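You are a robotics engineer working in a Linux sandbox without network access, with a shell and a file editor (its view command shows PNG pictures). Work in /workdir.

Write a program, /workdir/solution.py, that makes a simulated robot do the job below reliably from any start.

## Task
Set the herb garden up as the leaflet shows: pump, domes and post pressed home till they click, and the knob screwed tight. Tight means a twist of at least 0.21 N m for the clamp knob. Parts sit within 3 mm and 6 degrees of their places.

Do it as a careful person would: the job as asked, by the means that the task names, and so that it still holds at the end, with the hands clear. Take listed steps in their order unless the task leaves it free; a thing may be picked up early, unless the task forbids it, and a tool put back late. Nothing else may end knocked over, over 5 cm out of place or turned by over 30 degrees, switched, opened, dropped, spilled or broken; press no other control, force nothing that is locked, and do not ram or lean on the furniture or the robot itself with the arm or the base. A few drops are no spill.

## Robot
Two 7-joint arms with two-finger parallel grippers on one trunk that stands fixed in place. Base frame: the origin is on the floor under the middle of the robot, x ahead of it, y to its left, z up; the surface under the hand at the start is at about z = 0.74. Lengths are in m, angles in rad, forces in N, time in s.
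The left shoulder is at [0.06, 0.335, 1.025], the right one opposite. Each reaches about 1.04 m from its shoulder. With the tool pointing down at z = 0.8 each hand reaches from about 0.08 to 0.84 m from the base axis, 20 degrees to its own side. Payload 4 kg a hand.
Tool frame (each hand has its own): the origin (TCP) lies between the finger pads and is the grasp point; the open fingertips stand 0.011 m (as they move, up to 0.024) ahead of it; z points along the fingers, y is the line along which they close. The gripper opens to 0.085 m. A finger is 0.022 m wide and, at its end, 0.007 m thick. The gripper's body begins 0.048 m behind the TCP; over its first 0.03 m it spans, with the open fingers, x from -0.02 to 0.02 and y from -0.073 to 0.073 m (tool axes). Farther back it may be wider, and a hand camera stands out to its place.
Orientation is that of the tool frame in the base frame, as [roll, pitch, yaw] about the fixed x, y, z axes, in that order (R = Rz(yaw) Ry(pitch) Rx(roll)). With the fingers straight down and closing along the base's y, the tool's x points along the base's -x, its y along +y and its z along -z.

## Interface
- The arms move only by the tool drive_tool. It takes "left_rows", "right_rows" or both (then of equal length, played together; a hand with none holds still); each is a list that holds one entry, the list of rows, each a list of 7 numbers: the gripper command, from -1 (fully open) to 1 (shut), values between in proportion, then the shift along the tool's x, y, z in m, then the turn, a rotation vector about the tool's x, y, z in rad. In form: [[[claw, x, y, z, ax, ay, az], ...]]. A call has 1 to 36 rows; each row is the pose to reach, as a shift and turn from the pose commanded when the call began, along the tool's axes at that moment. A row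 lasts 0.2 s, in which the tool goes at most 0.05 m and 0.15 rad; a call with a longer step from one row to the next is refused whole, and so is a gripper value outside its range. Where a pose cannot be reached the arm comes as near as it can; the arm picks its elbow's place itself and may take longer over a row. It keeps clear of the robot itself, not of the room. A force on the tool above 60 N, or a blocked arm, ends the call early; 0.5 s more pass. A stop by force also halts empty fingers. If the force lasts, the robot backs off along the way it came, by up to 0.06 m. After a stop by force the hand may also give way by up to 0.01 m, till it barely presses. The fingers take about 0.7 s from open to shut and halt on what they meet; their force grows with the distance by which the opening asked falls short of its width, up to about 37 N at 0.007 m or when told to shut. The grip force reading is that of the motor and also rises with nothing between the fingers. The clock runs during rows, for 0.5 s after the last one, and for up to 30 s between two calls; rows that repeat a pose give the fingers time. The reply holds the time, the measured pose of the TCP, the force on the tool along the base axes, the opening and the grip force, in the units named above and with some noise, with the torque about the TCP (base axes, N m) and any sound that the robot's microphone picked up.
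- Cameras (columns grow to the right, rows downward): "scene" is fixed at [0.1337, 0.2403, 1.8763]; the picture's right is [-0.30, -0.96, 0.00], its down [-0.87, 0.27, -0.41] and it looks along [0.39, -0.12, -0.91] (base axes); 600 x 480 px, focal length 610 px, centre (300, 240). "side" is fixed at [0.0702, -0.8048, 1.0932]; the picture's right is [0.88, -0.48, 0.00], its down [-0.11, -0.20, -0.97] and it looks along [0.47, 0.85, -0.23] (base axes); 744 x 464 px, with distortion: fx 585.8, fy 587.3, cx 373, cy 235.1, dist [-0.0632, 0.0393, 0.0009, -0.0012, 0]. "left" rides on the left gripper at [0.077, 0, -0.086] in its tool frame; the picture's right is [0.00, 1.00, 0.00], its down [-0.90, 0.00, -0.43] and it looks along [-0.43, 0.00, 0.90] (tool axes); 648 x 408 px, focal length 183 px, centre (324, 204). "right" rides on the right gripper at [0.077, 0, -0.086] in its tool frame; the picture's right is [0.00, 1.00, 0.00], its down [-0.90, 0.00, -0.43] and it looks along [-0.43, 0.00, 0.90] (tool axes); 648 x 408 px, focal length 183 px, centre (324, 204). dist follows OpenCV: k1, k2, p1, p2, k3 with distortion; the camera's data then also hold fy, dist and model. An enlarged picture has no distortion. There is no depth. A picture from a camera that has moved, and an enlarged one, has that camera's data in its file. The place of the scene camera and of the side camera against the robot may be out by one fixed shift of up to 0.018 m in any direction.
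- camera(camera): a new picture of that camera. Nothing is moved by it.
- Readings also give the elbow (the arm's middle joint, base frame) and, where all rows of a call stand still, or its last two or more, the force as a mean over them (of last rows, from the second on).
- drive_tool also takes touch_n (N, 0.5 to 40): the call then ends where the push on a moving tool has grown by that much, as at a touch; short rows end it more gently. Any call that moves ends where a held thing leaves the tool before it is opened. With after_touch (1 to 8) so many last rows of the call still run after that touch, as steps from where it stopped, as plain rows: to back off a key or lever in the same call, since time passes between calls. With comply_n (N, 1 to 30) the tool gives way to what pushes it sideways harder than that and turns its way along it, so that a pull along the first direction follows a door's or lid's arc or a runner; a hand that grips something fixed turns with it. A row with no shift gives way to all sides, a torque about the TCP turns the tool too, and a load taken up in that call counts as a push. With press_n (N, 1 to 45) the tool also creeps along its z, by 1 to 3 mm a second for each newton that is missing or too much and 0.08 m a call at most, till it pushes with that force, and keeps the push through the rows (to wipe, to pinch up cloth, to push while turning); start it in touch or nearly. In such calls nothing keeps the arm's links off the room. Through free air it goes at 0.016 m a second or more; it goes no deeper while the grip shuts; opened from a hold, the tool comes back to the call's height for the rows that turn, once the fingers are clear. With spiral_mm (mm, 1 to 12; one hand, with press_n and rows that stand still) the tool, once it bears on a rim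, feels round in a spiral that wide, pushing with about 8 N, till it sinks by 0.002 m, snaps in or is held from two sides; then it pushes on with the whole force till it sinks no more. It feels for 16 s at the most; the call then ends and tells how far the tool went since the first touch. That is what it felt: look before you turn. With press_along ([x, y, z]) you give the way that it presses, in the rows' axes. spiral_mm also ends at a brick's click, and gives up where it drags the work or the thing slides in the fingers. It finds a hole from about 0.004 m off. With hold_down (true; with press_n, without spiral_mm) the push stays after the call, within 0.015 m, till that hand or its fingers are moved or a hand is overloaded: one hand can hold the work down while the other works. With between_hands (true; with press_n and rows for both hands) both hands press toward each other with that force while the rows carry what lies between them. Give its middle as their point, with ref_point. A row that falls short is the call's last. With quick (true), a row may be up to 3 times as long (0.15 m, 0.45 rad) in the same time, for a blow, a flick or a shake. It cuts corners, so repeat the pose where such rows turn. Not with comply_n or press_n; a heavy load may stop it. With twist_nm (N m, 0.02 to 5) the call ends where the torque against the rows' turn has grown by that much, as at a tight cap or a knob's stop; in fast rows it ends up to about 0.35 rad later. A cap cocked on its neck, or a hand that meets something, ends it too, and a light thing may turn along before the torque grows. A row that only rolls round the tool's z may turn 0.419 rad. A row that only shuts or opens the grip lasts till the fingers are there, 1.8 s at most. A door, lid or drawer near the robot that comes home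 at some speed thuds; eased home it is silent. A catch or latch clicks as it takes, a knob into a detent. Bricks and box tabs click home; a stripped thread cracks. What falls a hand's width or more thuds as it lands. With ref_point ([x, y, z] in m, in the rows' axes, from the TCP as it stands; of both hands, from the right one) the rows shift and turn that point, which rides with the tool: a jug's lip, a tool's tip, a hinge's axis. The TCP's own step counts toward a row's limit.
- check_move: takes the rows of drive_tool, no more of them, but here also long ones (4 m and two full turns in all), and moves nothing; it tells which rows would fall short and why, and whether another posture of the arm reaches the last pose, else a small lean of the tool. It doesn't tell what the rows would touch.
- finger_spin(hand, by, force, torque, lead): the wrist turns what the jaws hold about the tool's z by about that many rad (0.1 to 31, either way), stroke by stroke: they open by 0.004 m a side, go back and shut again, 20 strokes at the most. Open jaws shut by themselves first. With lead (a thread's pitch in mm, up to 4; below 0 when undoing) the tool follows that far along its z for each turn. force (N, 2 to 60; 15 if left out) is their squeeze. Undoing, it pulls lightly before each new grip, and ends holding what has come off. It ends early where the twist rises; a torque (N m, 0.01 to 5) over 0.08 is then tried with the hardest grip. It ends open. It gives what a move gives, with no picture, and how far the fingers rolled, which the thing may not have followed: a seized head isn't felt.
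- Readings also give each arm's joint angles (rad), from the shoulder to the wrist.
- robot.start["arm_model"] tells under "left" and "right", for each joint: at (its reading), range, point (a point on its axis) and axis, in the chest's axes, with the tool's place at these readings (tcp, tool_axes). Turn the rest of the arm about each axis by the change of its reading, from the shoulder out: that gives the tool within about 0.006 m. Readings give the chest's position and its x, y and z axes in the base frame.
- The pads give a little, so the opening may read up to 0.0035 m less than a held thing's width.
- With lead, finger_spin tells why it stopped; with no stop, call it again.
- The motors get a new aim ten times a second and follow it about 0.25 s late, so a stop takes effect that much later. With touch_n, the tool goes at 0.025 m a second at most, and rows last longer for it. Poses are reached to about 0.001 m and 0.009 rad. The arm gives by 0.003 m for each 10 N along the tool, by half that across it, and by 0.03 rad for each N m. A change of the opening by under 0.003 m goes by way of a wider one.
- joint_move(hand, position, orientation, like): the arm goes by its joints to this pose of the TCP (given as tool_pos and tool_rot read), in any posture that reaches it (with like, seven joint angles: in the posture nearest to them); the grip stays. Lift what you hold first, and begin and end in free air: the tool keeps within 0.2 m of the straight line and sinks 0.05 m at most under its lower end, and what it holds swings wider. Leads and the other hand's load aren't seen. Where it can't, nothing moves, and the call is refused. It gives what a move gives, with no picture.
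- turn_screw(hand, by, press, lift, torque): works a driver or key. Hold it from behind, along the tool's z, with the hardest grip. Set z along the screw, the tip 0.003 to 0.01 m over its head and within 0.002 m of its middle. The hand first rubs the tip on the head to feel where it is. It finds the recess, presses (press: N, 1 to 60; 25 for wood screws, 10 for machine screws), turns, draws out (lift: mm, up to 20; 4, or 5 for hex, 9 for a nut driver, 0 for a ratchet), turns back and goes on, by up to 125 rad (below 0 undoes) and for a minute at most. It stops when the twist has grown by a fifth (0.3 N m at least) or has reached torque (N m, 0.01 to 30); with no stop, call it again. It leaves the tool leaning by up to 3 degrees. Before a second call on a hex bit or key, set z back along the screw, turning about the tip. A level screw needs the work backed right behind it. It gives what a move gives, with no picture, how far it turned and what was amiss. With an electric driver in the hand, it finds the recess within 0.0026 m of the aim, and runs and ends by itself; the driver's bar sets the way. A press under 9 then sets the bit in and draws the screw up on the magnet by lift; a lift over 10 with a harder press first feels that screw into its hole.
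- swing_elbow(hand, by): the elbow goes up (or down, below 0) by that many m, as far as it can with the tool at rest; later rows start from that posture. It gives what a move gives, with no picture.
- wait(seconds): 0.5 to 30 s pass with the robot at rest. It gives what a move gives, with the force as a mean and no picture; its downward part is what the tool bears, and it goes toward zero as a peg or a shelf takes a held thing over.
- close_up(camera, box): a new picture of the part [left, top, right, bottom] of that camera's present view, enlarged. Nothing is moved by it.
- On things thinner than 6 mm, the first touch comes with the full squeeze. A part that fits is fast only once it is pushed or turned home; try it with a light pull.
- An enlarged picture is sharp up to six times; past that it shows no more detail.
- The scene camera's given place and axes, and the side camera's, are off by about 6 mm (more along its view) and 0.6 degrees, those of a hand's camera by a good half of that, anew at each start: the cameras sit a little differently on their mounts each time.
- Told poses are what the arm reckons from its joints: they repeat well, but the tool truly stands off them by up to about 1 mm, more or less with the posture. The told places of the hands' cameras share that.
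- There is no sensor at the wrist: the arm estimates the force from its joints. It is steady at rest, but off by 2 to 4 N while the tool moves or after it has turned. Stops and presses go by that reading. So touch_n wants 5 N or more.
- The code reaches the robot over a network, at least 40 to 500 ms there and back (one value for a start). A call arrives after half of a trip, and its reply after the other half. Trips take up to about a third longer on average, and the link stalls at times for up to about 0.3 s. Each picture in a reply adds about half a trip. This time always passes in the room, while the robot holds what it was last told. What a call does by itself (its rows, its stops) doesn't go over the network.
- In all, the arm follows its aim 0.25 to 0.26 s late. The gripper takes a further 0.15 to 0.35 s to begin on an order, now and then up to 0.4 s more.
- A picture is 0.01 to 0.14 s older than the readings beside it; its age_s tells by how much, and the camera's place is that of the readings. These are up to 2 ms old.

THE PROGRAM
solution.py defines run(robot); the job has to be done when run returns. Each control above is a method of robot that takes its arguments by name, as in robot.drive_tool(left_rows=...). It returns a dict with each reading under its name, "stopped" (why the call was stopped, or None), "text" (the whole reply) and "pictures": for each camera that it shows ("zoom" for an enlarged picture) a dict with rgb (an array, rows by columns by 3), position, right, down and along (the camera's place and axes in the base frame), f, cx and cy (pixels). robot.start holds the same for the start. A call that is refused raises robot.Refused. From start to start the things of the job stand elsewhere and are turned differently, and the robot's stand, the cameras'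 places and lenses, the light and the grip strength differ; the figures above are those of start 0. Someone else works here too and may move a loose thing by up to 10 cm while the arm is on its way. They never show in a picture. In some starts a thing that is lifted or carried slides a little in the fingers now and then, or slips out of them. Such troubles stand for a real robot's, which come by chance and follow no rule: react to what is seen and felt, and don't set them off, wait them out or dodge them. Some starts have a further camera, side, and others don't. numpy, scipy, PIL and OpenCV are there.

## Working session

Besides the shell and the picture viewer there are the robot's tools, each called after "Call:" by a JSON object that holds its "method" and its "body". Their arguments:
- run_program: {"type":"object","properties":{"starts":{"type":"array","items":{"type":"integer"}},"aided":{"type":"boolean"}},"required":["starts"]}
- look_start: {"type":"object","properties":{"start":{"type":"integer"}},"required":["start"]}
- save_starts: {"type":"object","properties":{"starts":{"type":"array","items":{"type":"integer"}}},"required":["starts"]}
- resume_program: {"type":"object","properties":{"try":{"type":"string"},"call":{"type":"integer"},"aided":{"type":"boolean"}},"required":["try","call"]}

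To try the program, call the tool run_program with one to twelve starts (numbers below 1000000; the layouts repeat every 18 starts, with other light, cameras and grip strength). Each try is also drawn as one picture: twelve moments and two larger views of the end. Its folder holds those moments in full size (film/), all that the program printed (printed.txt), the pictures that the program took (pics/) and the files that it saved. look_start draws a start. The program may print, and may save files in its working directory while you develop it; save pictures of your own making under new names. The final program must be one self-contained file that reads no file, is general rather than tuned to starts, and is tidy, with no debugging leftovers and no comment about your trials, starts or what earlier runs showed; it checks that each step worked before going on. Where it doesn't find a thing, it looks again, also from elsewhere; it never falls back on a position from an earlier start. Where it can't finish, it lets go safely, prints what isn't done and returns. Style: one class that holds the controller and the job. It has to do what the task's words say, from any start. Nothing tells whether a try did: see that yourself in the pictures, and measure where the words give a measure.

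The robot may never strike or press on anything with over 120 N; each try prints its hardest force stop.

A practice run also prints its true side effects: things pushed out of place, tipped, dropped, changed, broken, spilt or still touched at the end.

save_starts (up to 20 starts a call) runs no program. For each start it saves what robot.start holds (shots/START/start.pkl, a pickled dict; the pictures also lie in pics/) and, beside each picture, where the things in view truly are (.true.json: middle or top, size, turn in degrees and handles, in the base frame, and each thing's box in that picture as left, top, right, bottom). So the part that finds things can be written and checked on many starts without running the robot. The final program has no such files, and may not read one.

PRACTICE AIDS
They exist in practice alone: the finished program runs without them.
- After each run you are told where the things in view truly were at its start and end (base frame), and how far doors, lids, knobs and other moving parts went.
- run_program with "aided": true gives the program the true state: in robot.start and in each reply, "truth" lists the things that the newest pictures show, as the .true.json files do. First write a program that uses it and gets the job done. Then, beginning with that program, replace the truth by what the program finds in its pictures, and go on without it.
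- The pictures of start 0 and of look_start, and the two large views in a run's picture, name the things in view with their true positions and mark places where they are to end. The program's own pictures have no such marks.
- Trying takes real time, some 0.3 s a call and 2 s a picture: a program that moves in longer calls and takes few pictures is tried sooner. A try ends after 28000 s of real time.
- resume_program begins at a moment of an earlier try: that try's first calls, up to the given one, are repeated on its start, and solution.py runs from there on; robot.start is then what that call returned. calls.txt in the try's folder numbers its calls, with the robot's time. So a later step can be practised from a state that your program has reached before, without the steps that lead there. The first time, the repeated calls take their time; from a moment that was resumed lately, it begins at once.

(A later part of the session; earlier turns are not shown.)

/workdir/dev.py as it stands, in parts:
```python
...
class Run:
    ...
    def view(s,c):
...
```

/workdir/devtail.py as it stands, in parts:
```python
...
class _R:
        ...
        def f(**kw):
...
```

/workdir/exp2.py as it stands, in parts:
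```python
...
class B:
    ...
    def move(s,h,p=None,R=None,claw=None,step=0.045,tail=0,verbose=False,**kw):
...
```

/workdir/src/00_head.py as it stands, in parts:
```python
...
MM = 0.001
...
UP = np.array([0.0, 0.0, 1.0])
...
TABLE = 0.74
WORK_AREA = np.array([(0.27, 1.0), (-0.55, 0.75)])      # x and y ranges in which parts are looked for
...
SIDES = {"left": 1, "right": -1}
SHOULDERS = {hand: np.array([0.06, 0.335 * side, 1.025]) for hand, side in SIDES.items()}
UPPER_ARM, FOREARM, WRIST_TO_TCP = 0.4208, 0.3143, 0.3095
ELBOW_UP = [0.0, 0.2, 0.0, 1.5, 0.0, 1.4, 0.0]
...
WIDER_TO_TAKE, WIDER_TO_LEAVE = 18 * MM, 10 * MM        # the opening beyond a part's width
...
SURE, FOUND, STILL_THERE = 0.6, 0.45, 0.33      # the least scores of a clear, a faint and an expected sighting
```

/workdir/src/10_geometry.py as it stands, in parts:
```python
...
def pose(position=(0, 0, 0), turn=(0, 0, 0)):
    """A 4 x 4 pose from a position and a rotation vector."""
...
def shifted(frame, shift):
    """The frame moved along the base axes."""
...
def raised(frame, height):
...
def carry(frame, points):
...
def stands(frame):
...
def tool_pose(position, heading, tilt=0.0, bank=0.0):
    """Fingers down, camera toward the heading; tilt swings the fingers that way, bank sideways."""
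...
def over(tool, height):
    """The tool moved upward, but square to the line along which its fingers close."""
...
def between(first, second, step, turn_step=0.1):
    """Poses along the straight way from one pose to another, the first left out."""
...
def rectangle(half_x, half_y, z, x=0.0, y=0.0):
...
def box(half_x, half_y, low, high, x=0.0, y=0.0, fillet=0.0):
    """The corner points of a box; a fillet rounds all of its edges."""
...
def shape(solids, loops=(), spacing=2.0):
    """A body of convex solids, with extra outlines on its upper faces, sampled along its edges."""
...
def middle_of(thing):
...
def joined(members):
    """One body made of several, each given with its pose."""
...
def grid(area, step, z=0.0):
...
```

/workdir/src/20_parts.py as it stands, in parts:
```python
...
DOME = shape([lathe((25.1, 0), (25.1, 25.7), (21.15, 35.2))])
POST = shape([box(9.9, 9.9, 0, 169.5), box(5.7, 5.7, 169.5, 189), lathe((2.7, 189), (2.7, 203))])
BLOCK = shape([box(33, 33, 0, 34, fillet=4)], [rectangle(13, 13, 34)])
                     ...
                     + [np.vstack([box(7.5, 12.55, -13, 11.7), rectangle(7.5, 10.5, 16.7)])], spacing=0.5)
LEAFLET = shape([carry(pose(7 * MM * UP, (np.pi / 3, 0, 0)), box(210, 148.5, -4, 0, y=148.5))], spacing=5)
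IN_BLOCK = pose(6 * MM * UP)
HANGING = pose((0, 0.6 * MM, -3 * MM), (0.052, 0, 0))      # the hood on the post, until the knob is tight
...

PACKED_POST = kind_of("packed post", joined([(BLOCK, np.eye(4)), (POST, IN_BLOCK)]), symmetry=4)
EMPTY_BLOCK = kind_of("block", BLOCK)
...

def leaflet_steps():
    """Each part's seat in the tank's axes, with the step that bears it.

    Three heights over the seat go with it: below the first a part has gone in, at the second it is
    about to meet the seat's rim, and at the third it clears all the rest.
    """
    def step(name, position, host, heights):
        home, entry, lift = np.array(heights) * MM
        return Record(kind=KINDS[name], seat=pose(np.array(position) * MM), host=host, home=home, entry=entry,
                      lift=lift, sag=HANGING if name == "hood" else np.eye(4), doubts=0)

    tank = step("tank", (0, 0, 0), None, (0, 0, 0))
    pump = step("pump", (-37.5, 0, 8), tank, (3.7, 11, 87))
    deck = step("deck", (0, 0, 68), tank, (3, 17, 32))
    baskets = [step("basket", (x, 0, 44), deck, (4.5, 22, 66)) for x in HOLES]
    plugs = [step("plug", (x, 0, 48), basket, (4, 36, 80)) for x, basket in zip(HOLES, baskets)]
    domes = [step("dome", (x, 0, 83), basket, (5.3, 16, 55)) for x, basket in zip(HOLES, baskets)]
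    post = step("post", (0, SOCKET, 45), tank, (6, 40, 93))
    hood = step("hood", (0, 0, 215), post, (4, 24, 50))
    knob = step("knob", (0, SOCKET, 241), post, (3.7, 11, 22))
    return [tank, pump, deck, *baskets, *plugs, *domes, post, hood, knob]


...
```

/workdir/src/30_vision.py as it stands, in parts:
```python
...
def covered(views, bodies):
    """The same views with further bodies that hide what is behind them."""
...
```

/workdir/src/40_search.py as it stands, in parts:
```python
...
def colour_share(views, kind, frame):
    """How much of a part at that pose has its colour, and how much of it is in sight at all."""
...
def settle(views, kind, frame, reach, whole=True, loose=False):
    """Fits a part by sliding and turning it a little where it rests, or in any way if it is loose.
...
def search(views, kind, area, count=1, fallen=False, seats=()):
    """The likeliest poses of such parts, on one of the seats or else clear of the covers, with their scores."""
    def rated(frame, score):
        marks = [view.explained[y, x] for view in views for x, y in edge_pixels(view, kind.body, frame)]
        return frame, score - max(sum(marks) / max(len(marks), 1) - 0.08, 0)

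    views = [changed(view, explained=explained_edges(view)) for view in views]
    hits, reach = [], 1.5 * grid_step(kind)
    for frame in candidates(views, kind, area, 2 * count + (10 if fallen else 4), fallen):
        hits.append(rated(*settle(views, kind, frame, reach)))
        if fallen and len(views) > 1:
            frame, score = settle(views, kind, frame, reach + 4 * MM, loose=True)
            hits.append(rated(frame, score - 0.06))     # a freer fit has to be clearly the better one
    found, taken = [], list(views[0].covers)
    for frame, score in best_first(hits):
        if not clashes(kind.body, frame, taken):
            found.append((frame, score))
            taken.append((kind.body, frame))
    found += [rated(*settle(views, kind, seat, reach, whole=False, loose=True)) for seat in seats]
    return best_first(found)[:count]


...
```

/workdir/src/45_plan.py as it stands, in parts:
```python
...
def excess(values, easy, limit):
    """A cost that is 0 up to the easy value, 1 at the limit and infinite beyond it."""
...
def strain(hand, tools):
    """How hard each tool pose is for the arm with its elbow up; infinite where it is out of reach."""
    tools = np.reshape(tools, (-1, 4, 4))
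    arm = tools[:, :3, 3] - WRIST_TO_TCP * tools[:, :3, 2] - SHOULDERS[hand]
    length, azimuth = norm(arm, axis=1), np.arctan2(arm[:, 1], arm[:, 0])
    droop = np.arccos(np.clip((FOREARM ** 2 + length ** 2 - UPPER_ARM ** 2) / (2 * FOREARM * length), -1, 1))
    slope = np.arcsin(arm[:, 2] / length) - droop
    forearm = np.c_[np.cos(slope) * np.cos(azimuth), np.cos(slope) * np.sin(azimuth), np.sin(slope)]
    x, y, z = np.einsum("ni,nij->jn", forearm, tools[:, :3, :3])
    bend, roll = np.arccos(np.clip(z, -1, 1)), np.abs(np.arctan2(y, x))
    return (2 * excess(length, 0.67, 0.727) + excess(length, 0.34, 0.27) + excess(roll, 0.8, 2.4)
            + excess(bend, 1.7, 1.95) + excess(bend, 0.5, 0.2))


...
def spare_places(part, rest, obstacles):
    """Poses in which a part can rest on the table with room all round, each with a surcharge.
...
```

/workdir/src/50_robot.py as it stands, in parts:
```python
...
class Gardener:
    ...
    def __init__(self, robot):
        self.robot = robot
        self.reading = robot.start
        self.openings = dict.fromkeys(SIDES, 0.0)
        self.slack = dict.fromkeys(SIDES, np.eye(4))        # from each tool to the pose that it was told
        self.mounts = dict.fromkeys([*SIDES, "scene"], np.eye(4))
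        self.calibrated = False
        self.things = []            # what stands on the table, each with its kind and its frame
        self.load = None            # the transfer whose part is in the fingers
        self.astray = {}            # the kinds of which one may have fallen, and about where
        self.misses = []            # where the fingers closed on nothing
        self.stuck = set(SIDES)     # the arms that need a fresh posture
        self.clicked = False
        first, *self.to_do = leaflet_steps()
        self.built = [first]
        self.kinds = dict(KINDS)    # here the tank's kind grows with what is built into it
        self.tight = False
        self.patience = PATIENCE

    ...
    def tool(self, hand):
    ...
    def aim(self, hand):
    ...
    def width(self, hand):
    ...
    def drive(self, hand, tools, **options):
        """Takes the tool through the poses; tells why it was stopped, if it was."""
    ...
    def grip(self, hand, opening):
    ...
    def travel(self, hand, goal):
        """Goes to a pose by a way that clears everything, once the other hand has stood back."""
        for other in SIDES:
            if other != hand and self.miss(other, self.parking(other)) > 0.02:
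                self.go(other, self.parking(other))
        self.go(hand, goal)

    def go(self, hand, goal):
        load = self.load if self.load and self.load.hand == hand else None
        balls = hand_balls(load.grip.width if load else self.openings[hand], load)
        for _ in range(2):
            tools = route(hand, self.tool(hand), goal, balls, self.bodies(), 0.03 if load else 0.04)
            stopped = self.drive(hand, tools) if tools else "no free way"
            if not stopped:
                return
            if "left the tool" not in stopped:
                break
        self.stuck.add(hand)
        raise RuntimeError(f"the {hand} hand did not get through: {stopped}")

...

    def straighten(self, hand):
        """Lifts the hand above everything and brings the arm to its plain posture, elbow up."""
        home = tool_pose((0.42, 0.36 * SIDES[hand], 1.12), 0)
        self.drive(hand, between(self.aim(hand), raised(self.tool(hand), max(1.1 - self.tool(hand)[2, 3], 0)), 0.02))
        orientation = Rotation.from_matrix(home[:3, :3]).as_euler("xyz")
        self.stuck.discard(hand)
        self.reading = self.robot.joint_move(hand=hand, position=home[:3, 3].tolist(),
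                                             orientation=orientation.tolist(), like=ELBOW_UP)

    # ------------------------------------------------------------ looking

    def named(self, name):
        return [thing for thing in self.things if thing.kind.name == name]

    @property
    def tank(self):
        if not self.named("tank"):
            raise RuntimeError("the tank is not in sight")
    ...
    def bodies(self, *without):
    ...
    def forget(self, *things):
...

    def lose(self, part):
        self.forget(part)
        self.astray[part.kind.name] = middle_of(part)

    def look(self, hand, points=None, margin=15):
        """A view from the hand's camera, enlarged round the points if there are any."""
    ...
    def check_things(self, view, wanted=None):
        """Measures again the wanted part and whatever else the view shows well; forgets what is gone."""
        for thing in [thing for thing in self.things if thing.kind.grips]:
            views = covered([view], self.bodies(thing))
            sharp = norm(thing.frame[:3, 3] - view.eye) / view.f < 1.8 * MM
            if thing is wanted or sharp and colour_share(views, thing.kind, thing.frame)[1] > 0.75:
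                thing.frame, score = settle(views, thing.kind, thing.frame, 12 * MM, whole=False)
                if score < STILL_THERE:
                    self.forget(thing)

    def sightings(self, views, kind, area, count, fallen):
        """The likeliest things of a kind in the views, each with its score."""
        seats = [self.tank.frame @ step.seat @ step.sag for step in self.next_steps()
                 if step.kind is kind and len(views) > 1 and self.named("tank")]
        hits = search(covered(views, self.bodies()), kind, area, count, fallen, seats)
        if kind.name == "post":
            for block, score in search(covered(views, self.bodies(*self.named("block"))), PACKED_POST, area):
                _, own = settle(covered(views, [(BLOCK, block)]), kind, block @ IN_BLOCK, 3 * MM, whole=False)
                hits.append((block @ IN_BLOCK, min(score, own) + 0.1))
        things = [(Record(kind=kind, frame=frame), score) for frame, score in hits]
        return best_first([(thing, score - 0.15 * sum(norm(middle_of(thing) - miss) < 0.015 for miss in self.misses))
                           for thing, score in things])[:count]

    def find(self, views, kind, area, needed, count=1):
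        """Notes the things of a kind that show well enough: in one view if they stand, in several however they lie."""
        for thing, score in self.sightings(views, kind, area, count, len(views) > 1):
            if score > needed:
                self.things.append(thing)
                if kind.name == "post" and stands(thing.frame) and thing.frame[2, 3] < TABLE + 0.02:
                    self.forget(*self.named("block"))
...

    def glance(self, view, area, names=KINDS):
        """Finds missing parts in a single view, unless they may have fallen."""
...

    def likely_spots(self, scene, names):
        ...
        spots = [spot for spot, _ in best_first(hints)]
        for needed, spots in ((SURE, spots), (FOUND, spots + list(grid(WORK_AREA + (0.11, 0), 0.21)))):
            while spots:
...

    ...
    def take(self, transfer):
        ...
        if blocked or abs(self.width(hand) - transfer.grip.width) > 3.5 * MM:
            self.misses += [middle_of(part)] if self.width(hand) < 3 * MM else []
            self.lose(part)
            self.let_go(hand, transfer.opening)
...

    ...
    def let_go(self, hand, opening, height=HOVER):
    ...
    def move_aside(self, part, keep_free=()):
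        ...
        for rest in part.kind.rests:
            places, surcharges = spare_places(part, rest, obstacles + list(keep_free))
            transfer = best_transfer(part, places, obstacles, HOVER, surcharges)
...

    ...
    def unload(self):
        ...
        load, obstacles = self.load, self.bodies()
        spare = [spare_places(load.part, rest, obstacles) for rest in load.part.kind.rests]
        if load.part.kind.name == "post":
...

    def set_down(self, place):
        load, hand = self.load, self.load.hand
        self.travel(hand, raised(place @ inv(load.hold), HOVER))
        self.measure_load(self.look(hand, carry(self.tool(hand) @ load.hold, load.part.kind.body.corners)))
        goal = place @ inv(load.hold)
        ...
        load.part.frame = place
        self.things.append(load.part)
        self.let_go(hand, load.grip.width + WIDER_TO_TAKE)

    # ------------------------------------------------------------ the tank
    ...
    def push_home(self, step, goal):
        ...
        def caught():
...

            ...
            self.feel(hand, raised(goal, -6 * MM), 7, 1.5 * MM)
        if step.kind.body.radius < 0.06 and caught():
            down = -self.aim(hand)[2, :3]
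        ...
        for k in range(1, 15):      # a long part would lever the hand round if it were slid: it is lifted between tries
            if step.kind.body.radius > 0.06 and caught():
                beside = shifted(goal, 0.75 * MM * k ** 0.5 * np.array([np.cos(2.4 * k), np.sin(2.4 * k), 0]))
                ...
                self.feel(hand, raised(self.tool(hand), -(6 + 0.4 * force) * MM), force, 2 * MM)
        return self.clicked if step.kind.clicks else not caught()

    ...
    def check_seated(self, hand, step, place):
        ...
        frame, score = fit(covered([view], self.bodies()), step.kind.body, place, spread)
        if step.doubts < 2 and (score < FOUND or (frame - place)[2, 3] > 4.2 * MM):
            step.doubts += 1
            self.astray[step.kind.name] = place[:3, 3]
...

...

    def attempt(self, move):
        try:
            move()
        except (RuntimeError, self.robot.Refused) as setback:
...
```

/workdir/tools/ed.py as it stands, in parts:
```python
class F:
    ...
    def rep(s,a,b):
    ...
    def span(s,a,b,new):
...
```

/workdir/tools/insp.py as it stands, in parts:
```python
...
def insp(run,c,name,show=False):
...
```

View /workdir/v/s.png

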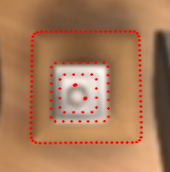

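```bash
cd /workdir && python - <<'E'
import re,glob,numpy as np
for r in sorted(glob.glob('runs/017*'))+['runs/018_start10','runs/019_start14']:
    Q=np.array([[float(x) for x in m[1].split()] for l in list(open(r+'/log.txt'))[4:] for m in [re.search(r' q \[(.*?)\]',l)] if m]); print(r[5:],np.abs(Q).max(0)[[0,2]],end='; ')
E
cat > /tmp/e9.py <<'E'
import sys; sys.path.insert(0,'/workdir/tools')
from ed import F
with F('src/20_parts.py') as f:
    f.rep('LEAFLET = shape([carry(pose(7 * MM * UP, (np.pi / 3, 0, 0)), box(210, 148.5, -4, 0, y=148.5))], spacing=5)',
          '''LEAFLET = shape([carry(pose(7 * MM * UP, (np.pi / 3, 0, 0)),
                       np.vstack([box(210, 148.5, -4, 0, y=148.5), rectangle(170, 125, -40, y=125)]))], spacing=5)''')
    f.rep('joined([(BLOCK, np.eye(4)), (POST, IN_BLOCK)])','joined([(BLOCK, inv(IN_BLOCK)), (POST, np.eye(4))])')
    f.rep('def leaflet_steps','''def is_packed(thing):
    return thing.kind.name == "post" and stands(thing.frame) and thing.frame[2, 3] < TABLE + 0.02


def leaflet_steps''')
with F('src/40_search.py') as f:
    f.rep('''    found += [rated(*settle(views, kind, seat, reach, whole=False, loose=True)) for seat in seats]
''','''    for seat in seats:      # there its edges run close to those of the seat
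        frame, score = settle(views, kind, seat, reach, whole=False, loose=True)
        found.append(rated(frame, score + 0.13))
''')
with F('src/45_plan.py') as f:
    f.rep('''    arm = tools[:, :3, 3] - WRIST_TO_TCP * tools[:, :3, 2] - SHOULDERS[hand]
''','''    wrist = tools[:, :3, 3] - WRIST_TO_TCP * tools[:, :3, 2]
    arm, to_other_arm = wrist - SHOULDERS[hand], norm(wrist[:, :2] - SHOULDERS[hand][:2] * (1, -1), axis=1)
''')
    f.rep('''+ excess(bend, 0.5, 0.2))''','''+ excess(bend, 0.5, 0.2)
            + excess(to_other_arm, 0.4, 0.28) + excess(wrist[:, 0], 0.2, 0.12))''')
with F('src/50_robot.py') as f:
    f.rep('''        self.stuck = set(SIDES)     # the arms that need a fresh posture
''','''        self.shunned = []           # the spare places that an arm did not get to
        self.stuck = set(SIDES)     # the arms that need a fresh posture
''')
    f.rep('''        self.go(hand, goal)

''','''        if abs(self.reading[f"{hand}_joint angles"][2]) > 1.3 and not self.load:
            self.straighten(hand)
        self.go(hand, goal)

''')
    f.rep('''    def go(self, hand, goal):
''','''    def go(self, hand, goal):
        """Goes to a pose over everything in between; a stop for a part that was lost before is passed over."""
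''')
    f.span('    def straighten','    # ------------------------------------------------------------ looking','''    def straighten(self, hand):
        """Takes the hand high above everything, where the arm can swing into its plain posture, elbow up."""
        home = tool_pose((0.42, 0.38 * SIDES[hand], 1.14), 0)
        if self.things:
            self.attempt(self.go, hand, home)
        if self.tool(hand)[2, 3] < 1.1:
            inward = 0.15 * (SHOULDERS[hand] - self.tool(hand)[:3, 3])
            above = shifted(self.tool(hand), (*inward[:2], 1.12 - self.tool(hand)[2, 3]))
            self.drive(hand, between(self.aim(hand), above, 0.02), **({"touch_n": 15} if self.things else {}))
        self.stuck.discard(hand)
        if self.tool(hand)[2, 3] > 1.09:
            orientation = Rotation.from_matrix(home[:3, :3]).as_euler("xyz")
            self.reading = self.robot.joint_move(hand=hand, position=home[:3, 3].tolist(),
                                                 orientation=orientation.tolist(), like=ELBOW_UP)

''')
    f.rep('''    def attempt(self, move):
        try:
            move()''','''    def attempt(self, move, *arguments):
        try:
            move(*arguments)''')
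    f.rep('''    def lose(self, part):''','''    def note(self, thing):
        self.things.append(thing)
        if is_packed(thing):
            self.forget(*self.named("block"))
            self.things.append(Record(kind=EMPTY_BLOCK, frame=thing.frame @ inv(IN_BLOCK)))

    def lose(self, part):''')
    f.span('''            views = covered([view], self.bodies(thing))''','    def sightings','''            kind, own = (PACKED_POST, self.named("block")) if is_packed(thing) else (thing.kind, [])
            views = covered([view], self.bodies(thing, *own))
            sharp = norm(thing.frame[:3, 3] - view.eye) / view.f < 1.8 * MM
            if thing is wanted or sharp and colour_share(views, kind, thing.frame)[1] > 0.75:
                thing.frame, score = settle(views, kind, thing.frame, 12 * MM, whole=False)
                self.forget(thing)
                if score > STILL_THERE:
                    self.note(thing)

''')
    f.rep('''            for block, score in search(covered(views, self.bodies(*self.named("block"))), PACKED_POST, area):
                _, own = settle(covered(views, [(BLOCK, block)]), kind, block @ IN_BLOCK, 3 * MM, whole=False)
                hits.append((block @ IN_BLOCK, min(score, own) + 0.1))
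''','''            for frame, score in search(covered(views, self.bodies(*self.named("block"))), PACKED_POST, area):
                _, own = settle(covered(views, [(BLOCK, frame @ inv(IN_BLOCK))]), kind, frame, 3 * MM, whole=False)
                hits.append((frame, min(score, own) + 0.05))
''')
    f.span('''                self.things.append(thing)
                if kind.name == "post" and stands''','    def glance','''                self.note(thing)

''')
    f.rep('''((SURE, spots), (FOUND, spots + list(grid(WORK_AREA + (0.11, 0), 0.21))))''','''((SURE, spots), (SURE - 0.08, spots), (SURE, list(grid(WORK_AREA + (0.12, 0), 0.22))))''')
    f.rep('''            self.misses += [middle_of(part)] if self.width(hand) < 3 * MM else []
''','')
    f.rep('''        self.astray[part.kind.name] = middle_of(part)
''','''        self.astray[part.kind.name] = middle_of(part)
        self.misses.append(middle_of(part))
''')
    f.rep('# where the fingers closed on nothing','# where a part was seen but could not be taken')
    f.rep('score - 0.15 * sum(','score - 0.07 * sum(')
    f.rep('spare_places(part, rest, obstacles + list(keep_free))','spare_places(part, rest, [*obstacles, *keep_free, *self.shunned])')
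    f.rep('spare_places(load.part, rest, obstacles)','spare_places(load.part, rest, obstacles + self.shunned)')
    f.rep('''        load, hand = self.load, self.load.hand
        self.travel(hand, raised(place''','''        load, hand = self.load, self.load.hand
        self.shunned.append((DOME, pose(place[:3, 3])))
        self.travel(hand, raised(place''')
    f.rep('''        self.things.append(load.part)
        self.let_go(hand, load.grip.width + WIDER_TO_TAKE)
''','''        self.note(load.part)
        self.let_go(hand, load.grip.width + WIDER_TO_TAKE)
        self.shunned.pop()
''')
    f.rep('''        if step.doubts < 2 and (score < FOUND or (frame - place)[2, 3] > 4.2 * MM):
''','''        too_high = step.kind.body.radius > LONG and (frame - place)[2, 3] > 4 * MM
        if step.doubts < 2 and (score < FOUND or too_high):
''')
    f.s=f.s.replace('radius < 0.06','radius < LONG').replace('radius > 0.06','radius > LONG')
    f.rep('''        return self.clicked if step.kind.clicks else not caught()''','''        return self.clicked if step.kind.clicks else abs((self.tool(hand) - goal)[2, 3]) < step.home''')
with F('src/00_head.py') as f:
    f.rep('TWIST =','LONG = 0.06                 # the half length from which a part counts as long\nTWIST =')
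E
python /tmp/e9.py; ./build.sh dev "_DROPS={'plug':1,'post':1,'dome':1,'hood':1,'deck':1}" && python tools/insp.py 018_start10 482 knob
```

```text
017_start1 [1.7 1.2]; 017_start2 [1.  0.8]; 017_start3 [1.1 0.7]; 017_start5 [1.3 0.8]; 017_start6 [1.5 1. ]; 017_start7 [1.  0.8]; 017_start8 [0.8 0.7]; 017_start9 [0.8 0.6]; 018_start10 [1.4 1. ]; 019_start14 [3.  2.6]; 1643 solution.py
018_start10 482 [([0.894, -0.173, 0.755], 90)] 0.70 [ 894. -172.  755.] l90; 0.36 [ 941. -161.  788.] l74; 0.36 [ 926. -237.  773.] l90; 0.34 [ 940. -140.  795.] l90; 0.28 [ 918. -205.  763.] l90; 0.28 [ 940. -210.  793.] l0; 6s
```

```bash
cd /workdir; ls; cat build.sh; wc -l src/*.py devtail.py
```

```text
base0.py
build.sh
dev.py
devtail.py
exp1.py
exp2.py
pics
runs
shots
solution.py
src
src_ctx3
start0
tools
v
#!/bin/sh
# build.sh [dev ["_DROPS={...};_SHARE=(a,b);_SEED=n"]]
cd /workdir; cat src/*.py > solution.py; [ "$1" = dev ] && sed "s/  #CONFIG/; ${2:-pass}/" devtail.py >> solution.py; python -c "import solution" && wc -l solution.py
   42 src/00_head.py
  172 src/10_geometry.py
  131 src/20_parts.py
  165 src/30_vision.py
  220 src/40_search.py
  185 src/45_plan.py
  644 src/50_robot.py
   84 devtail.py
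 1643 total
```

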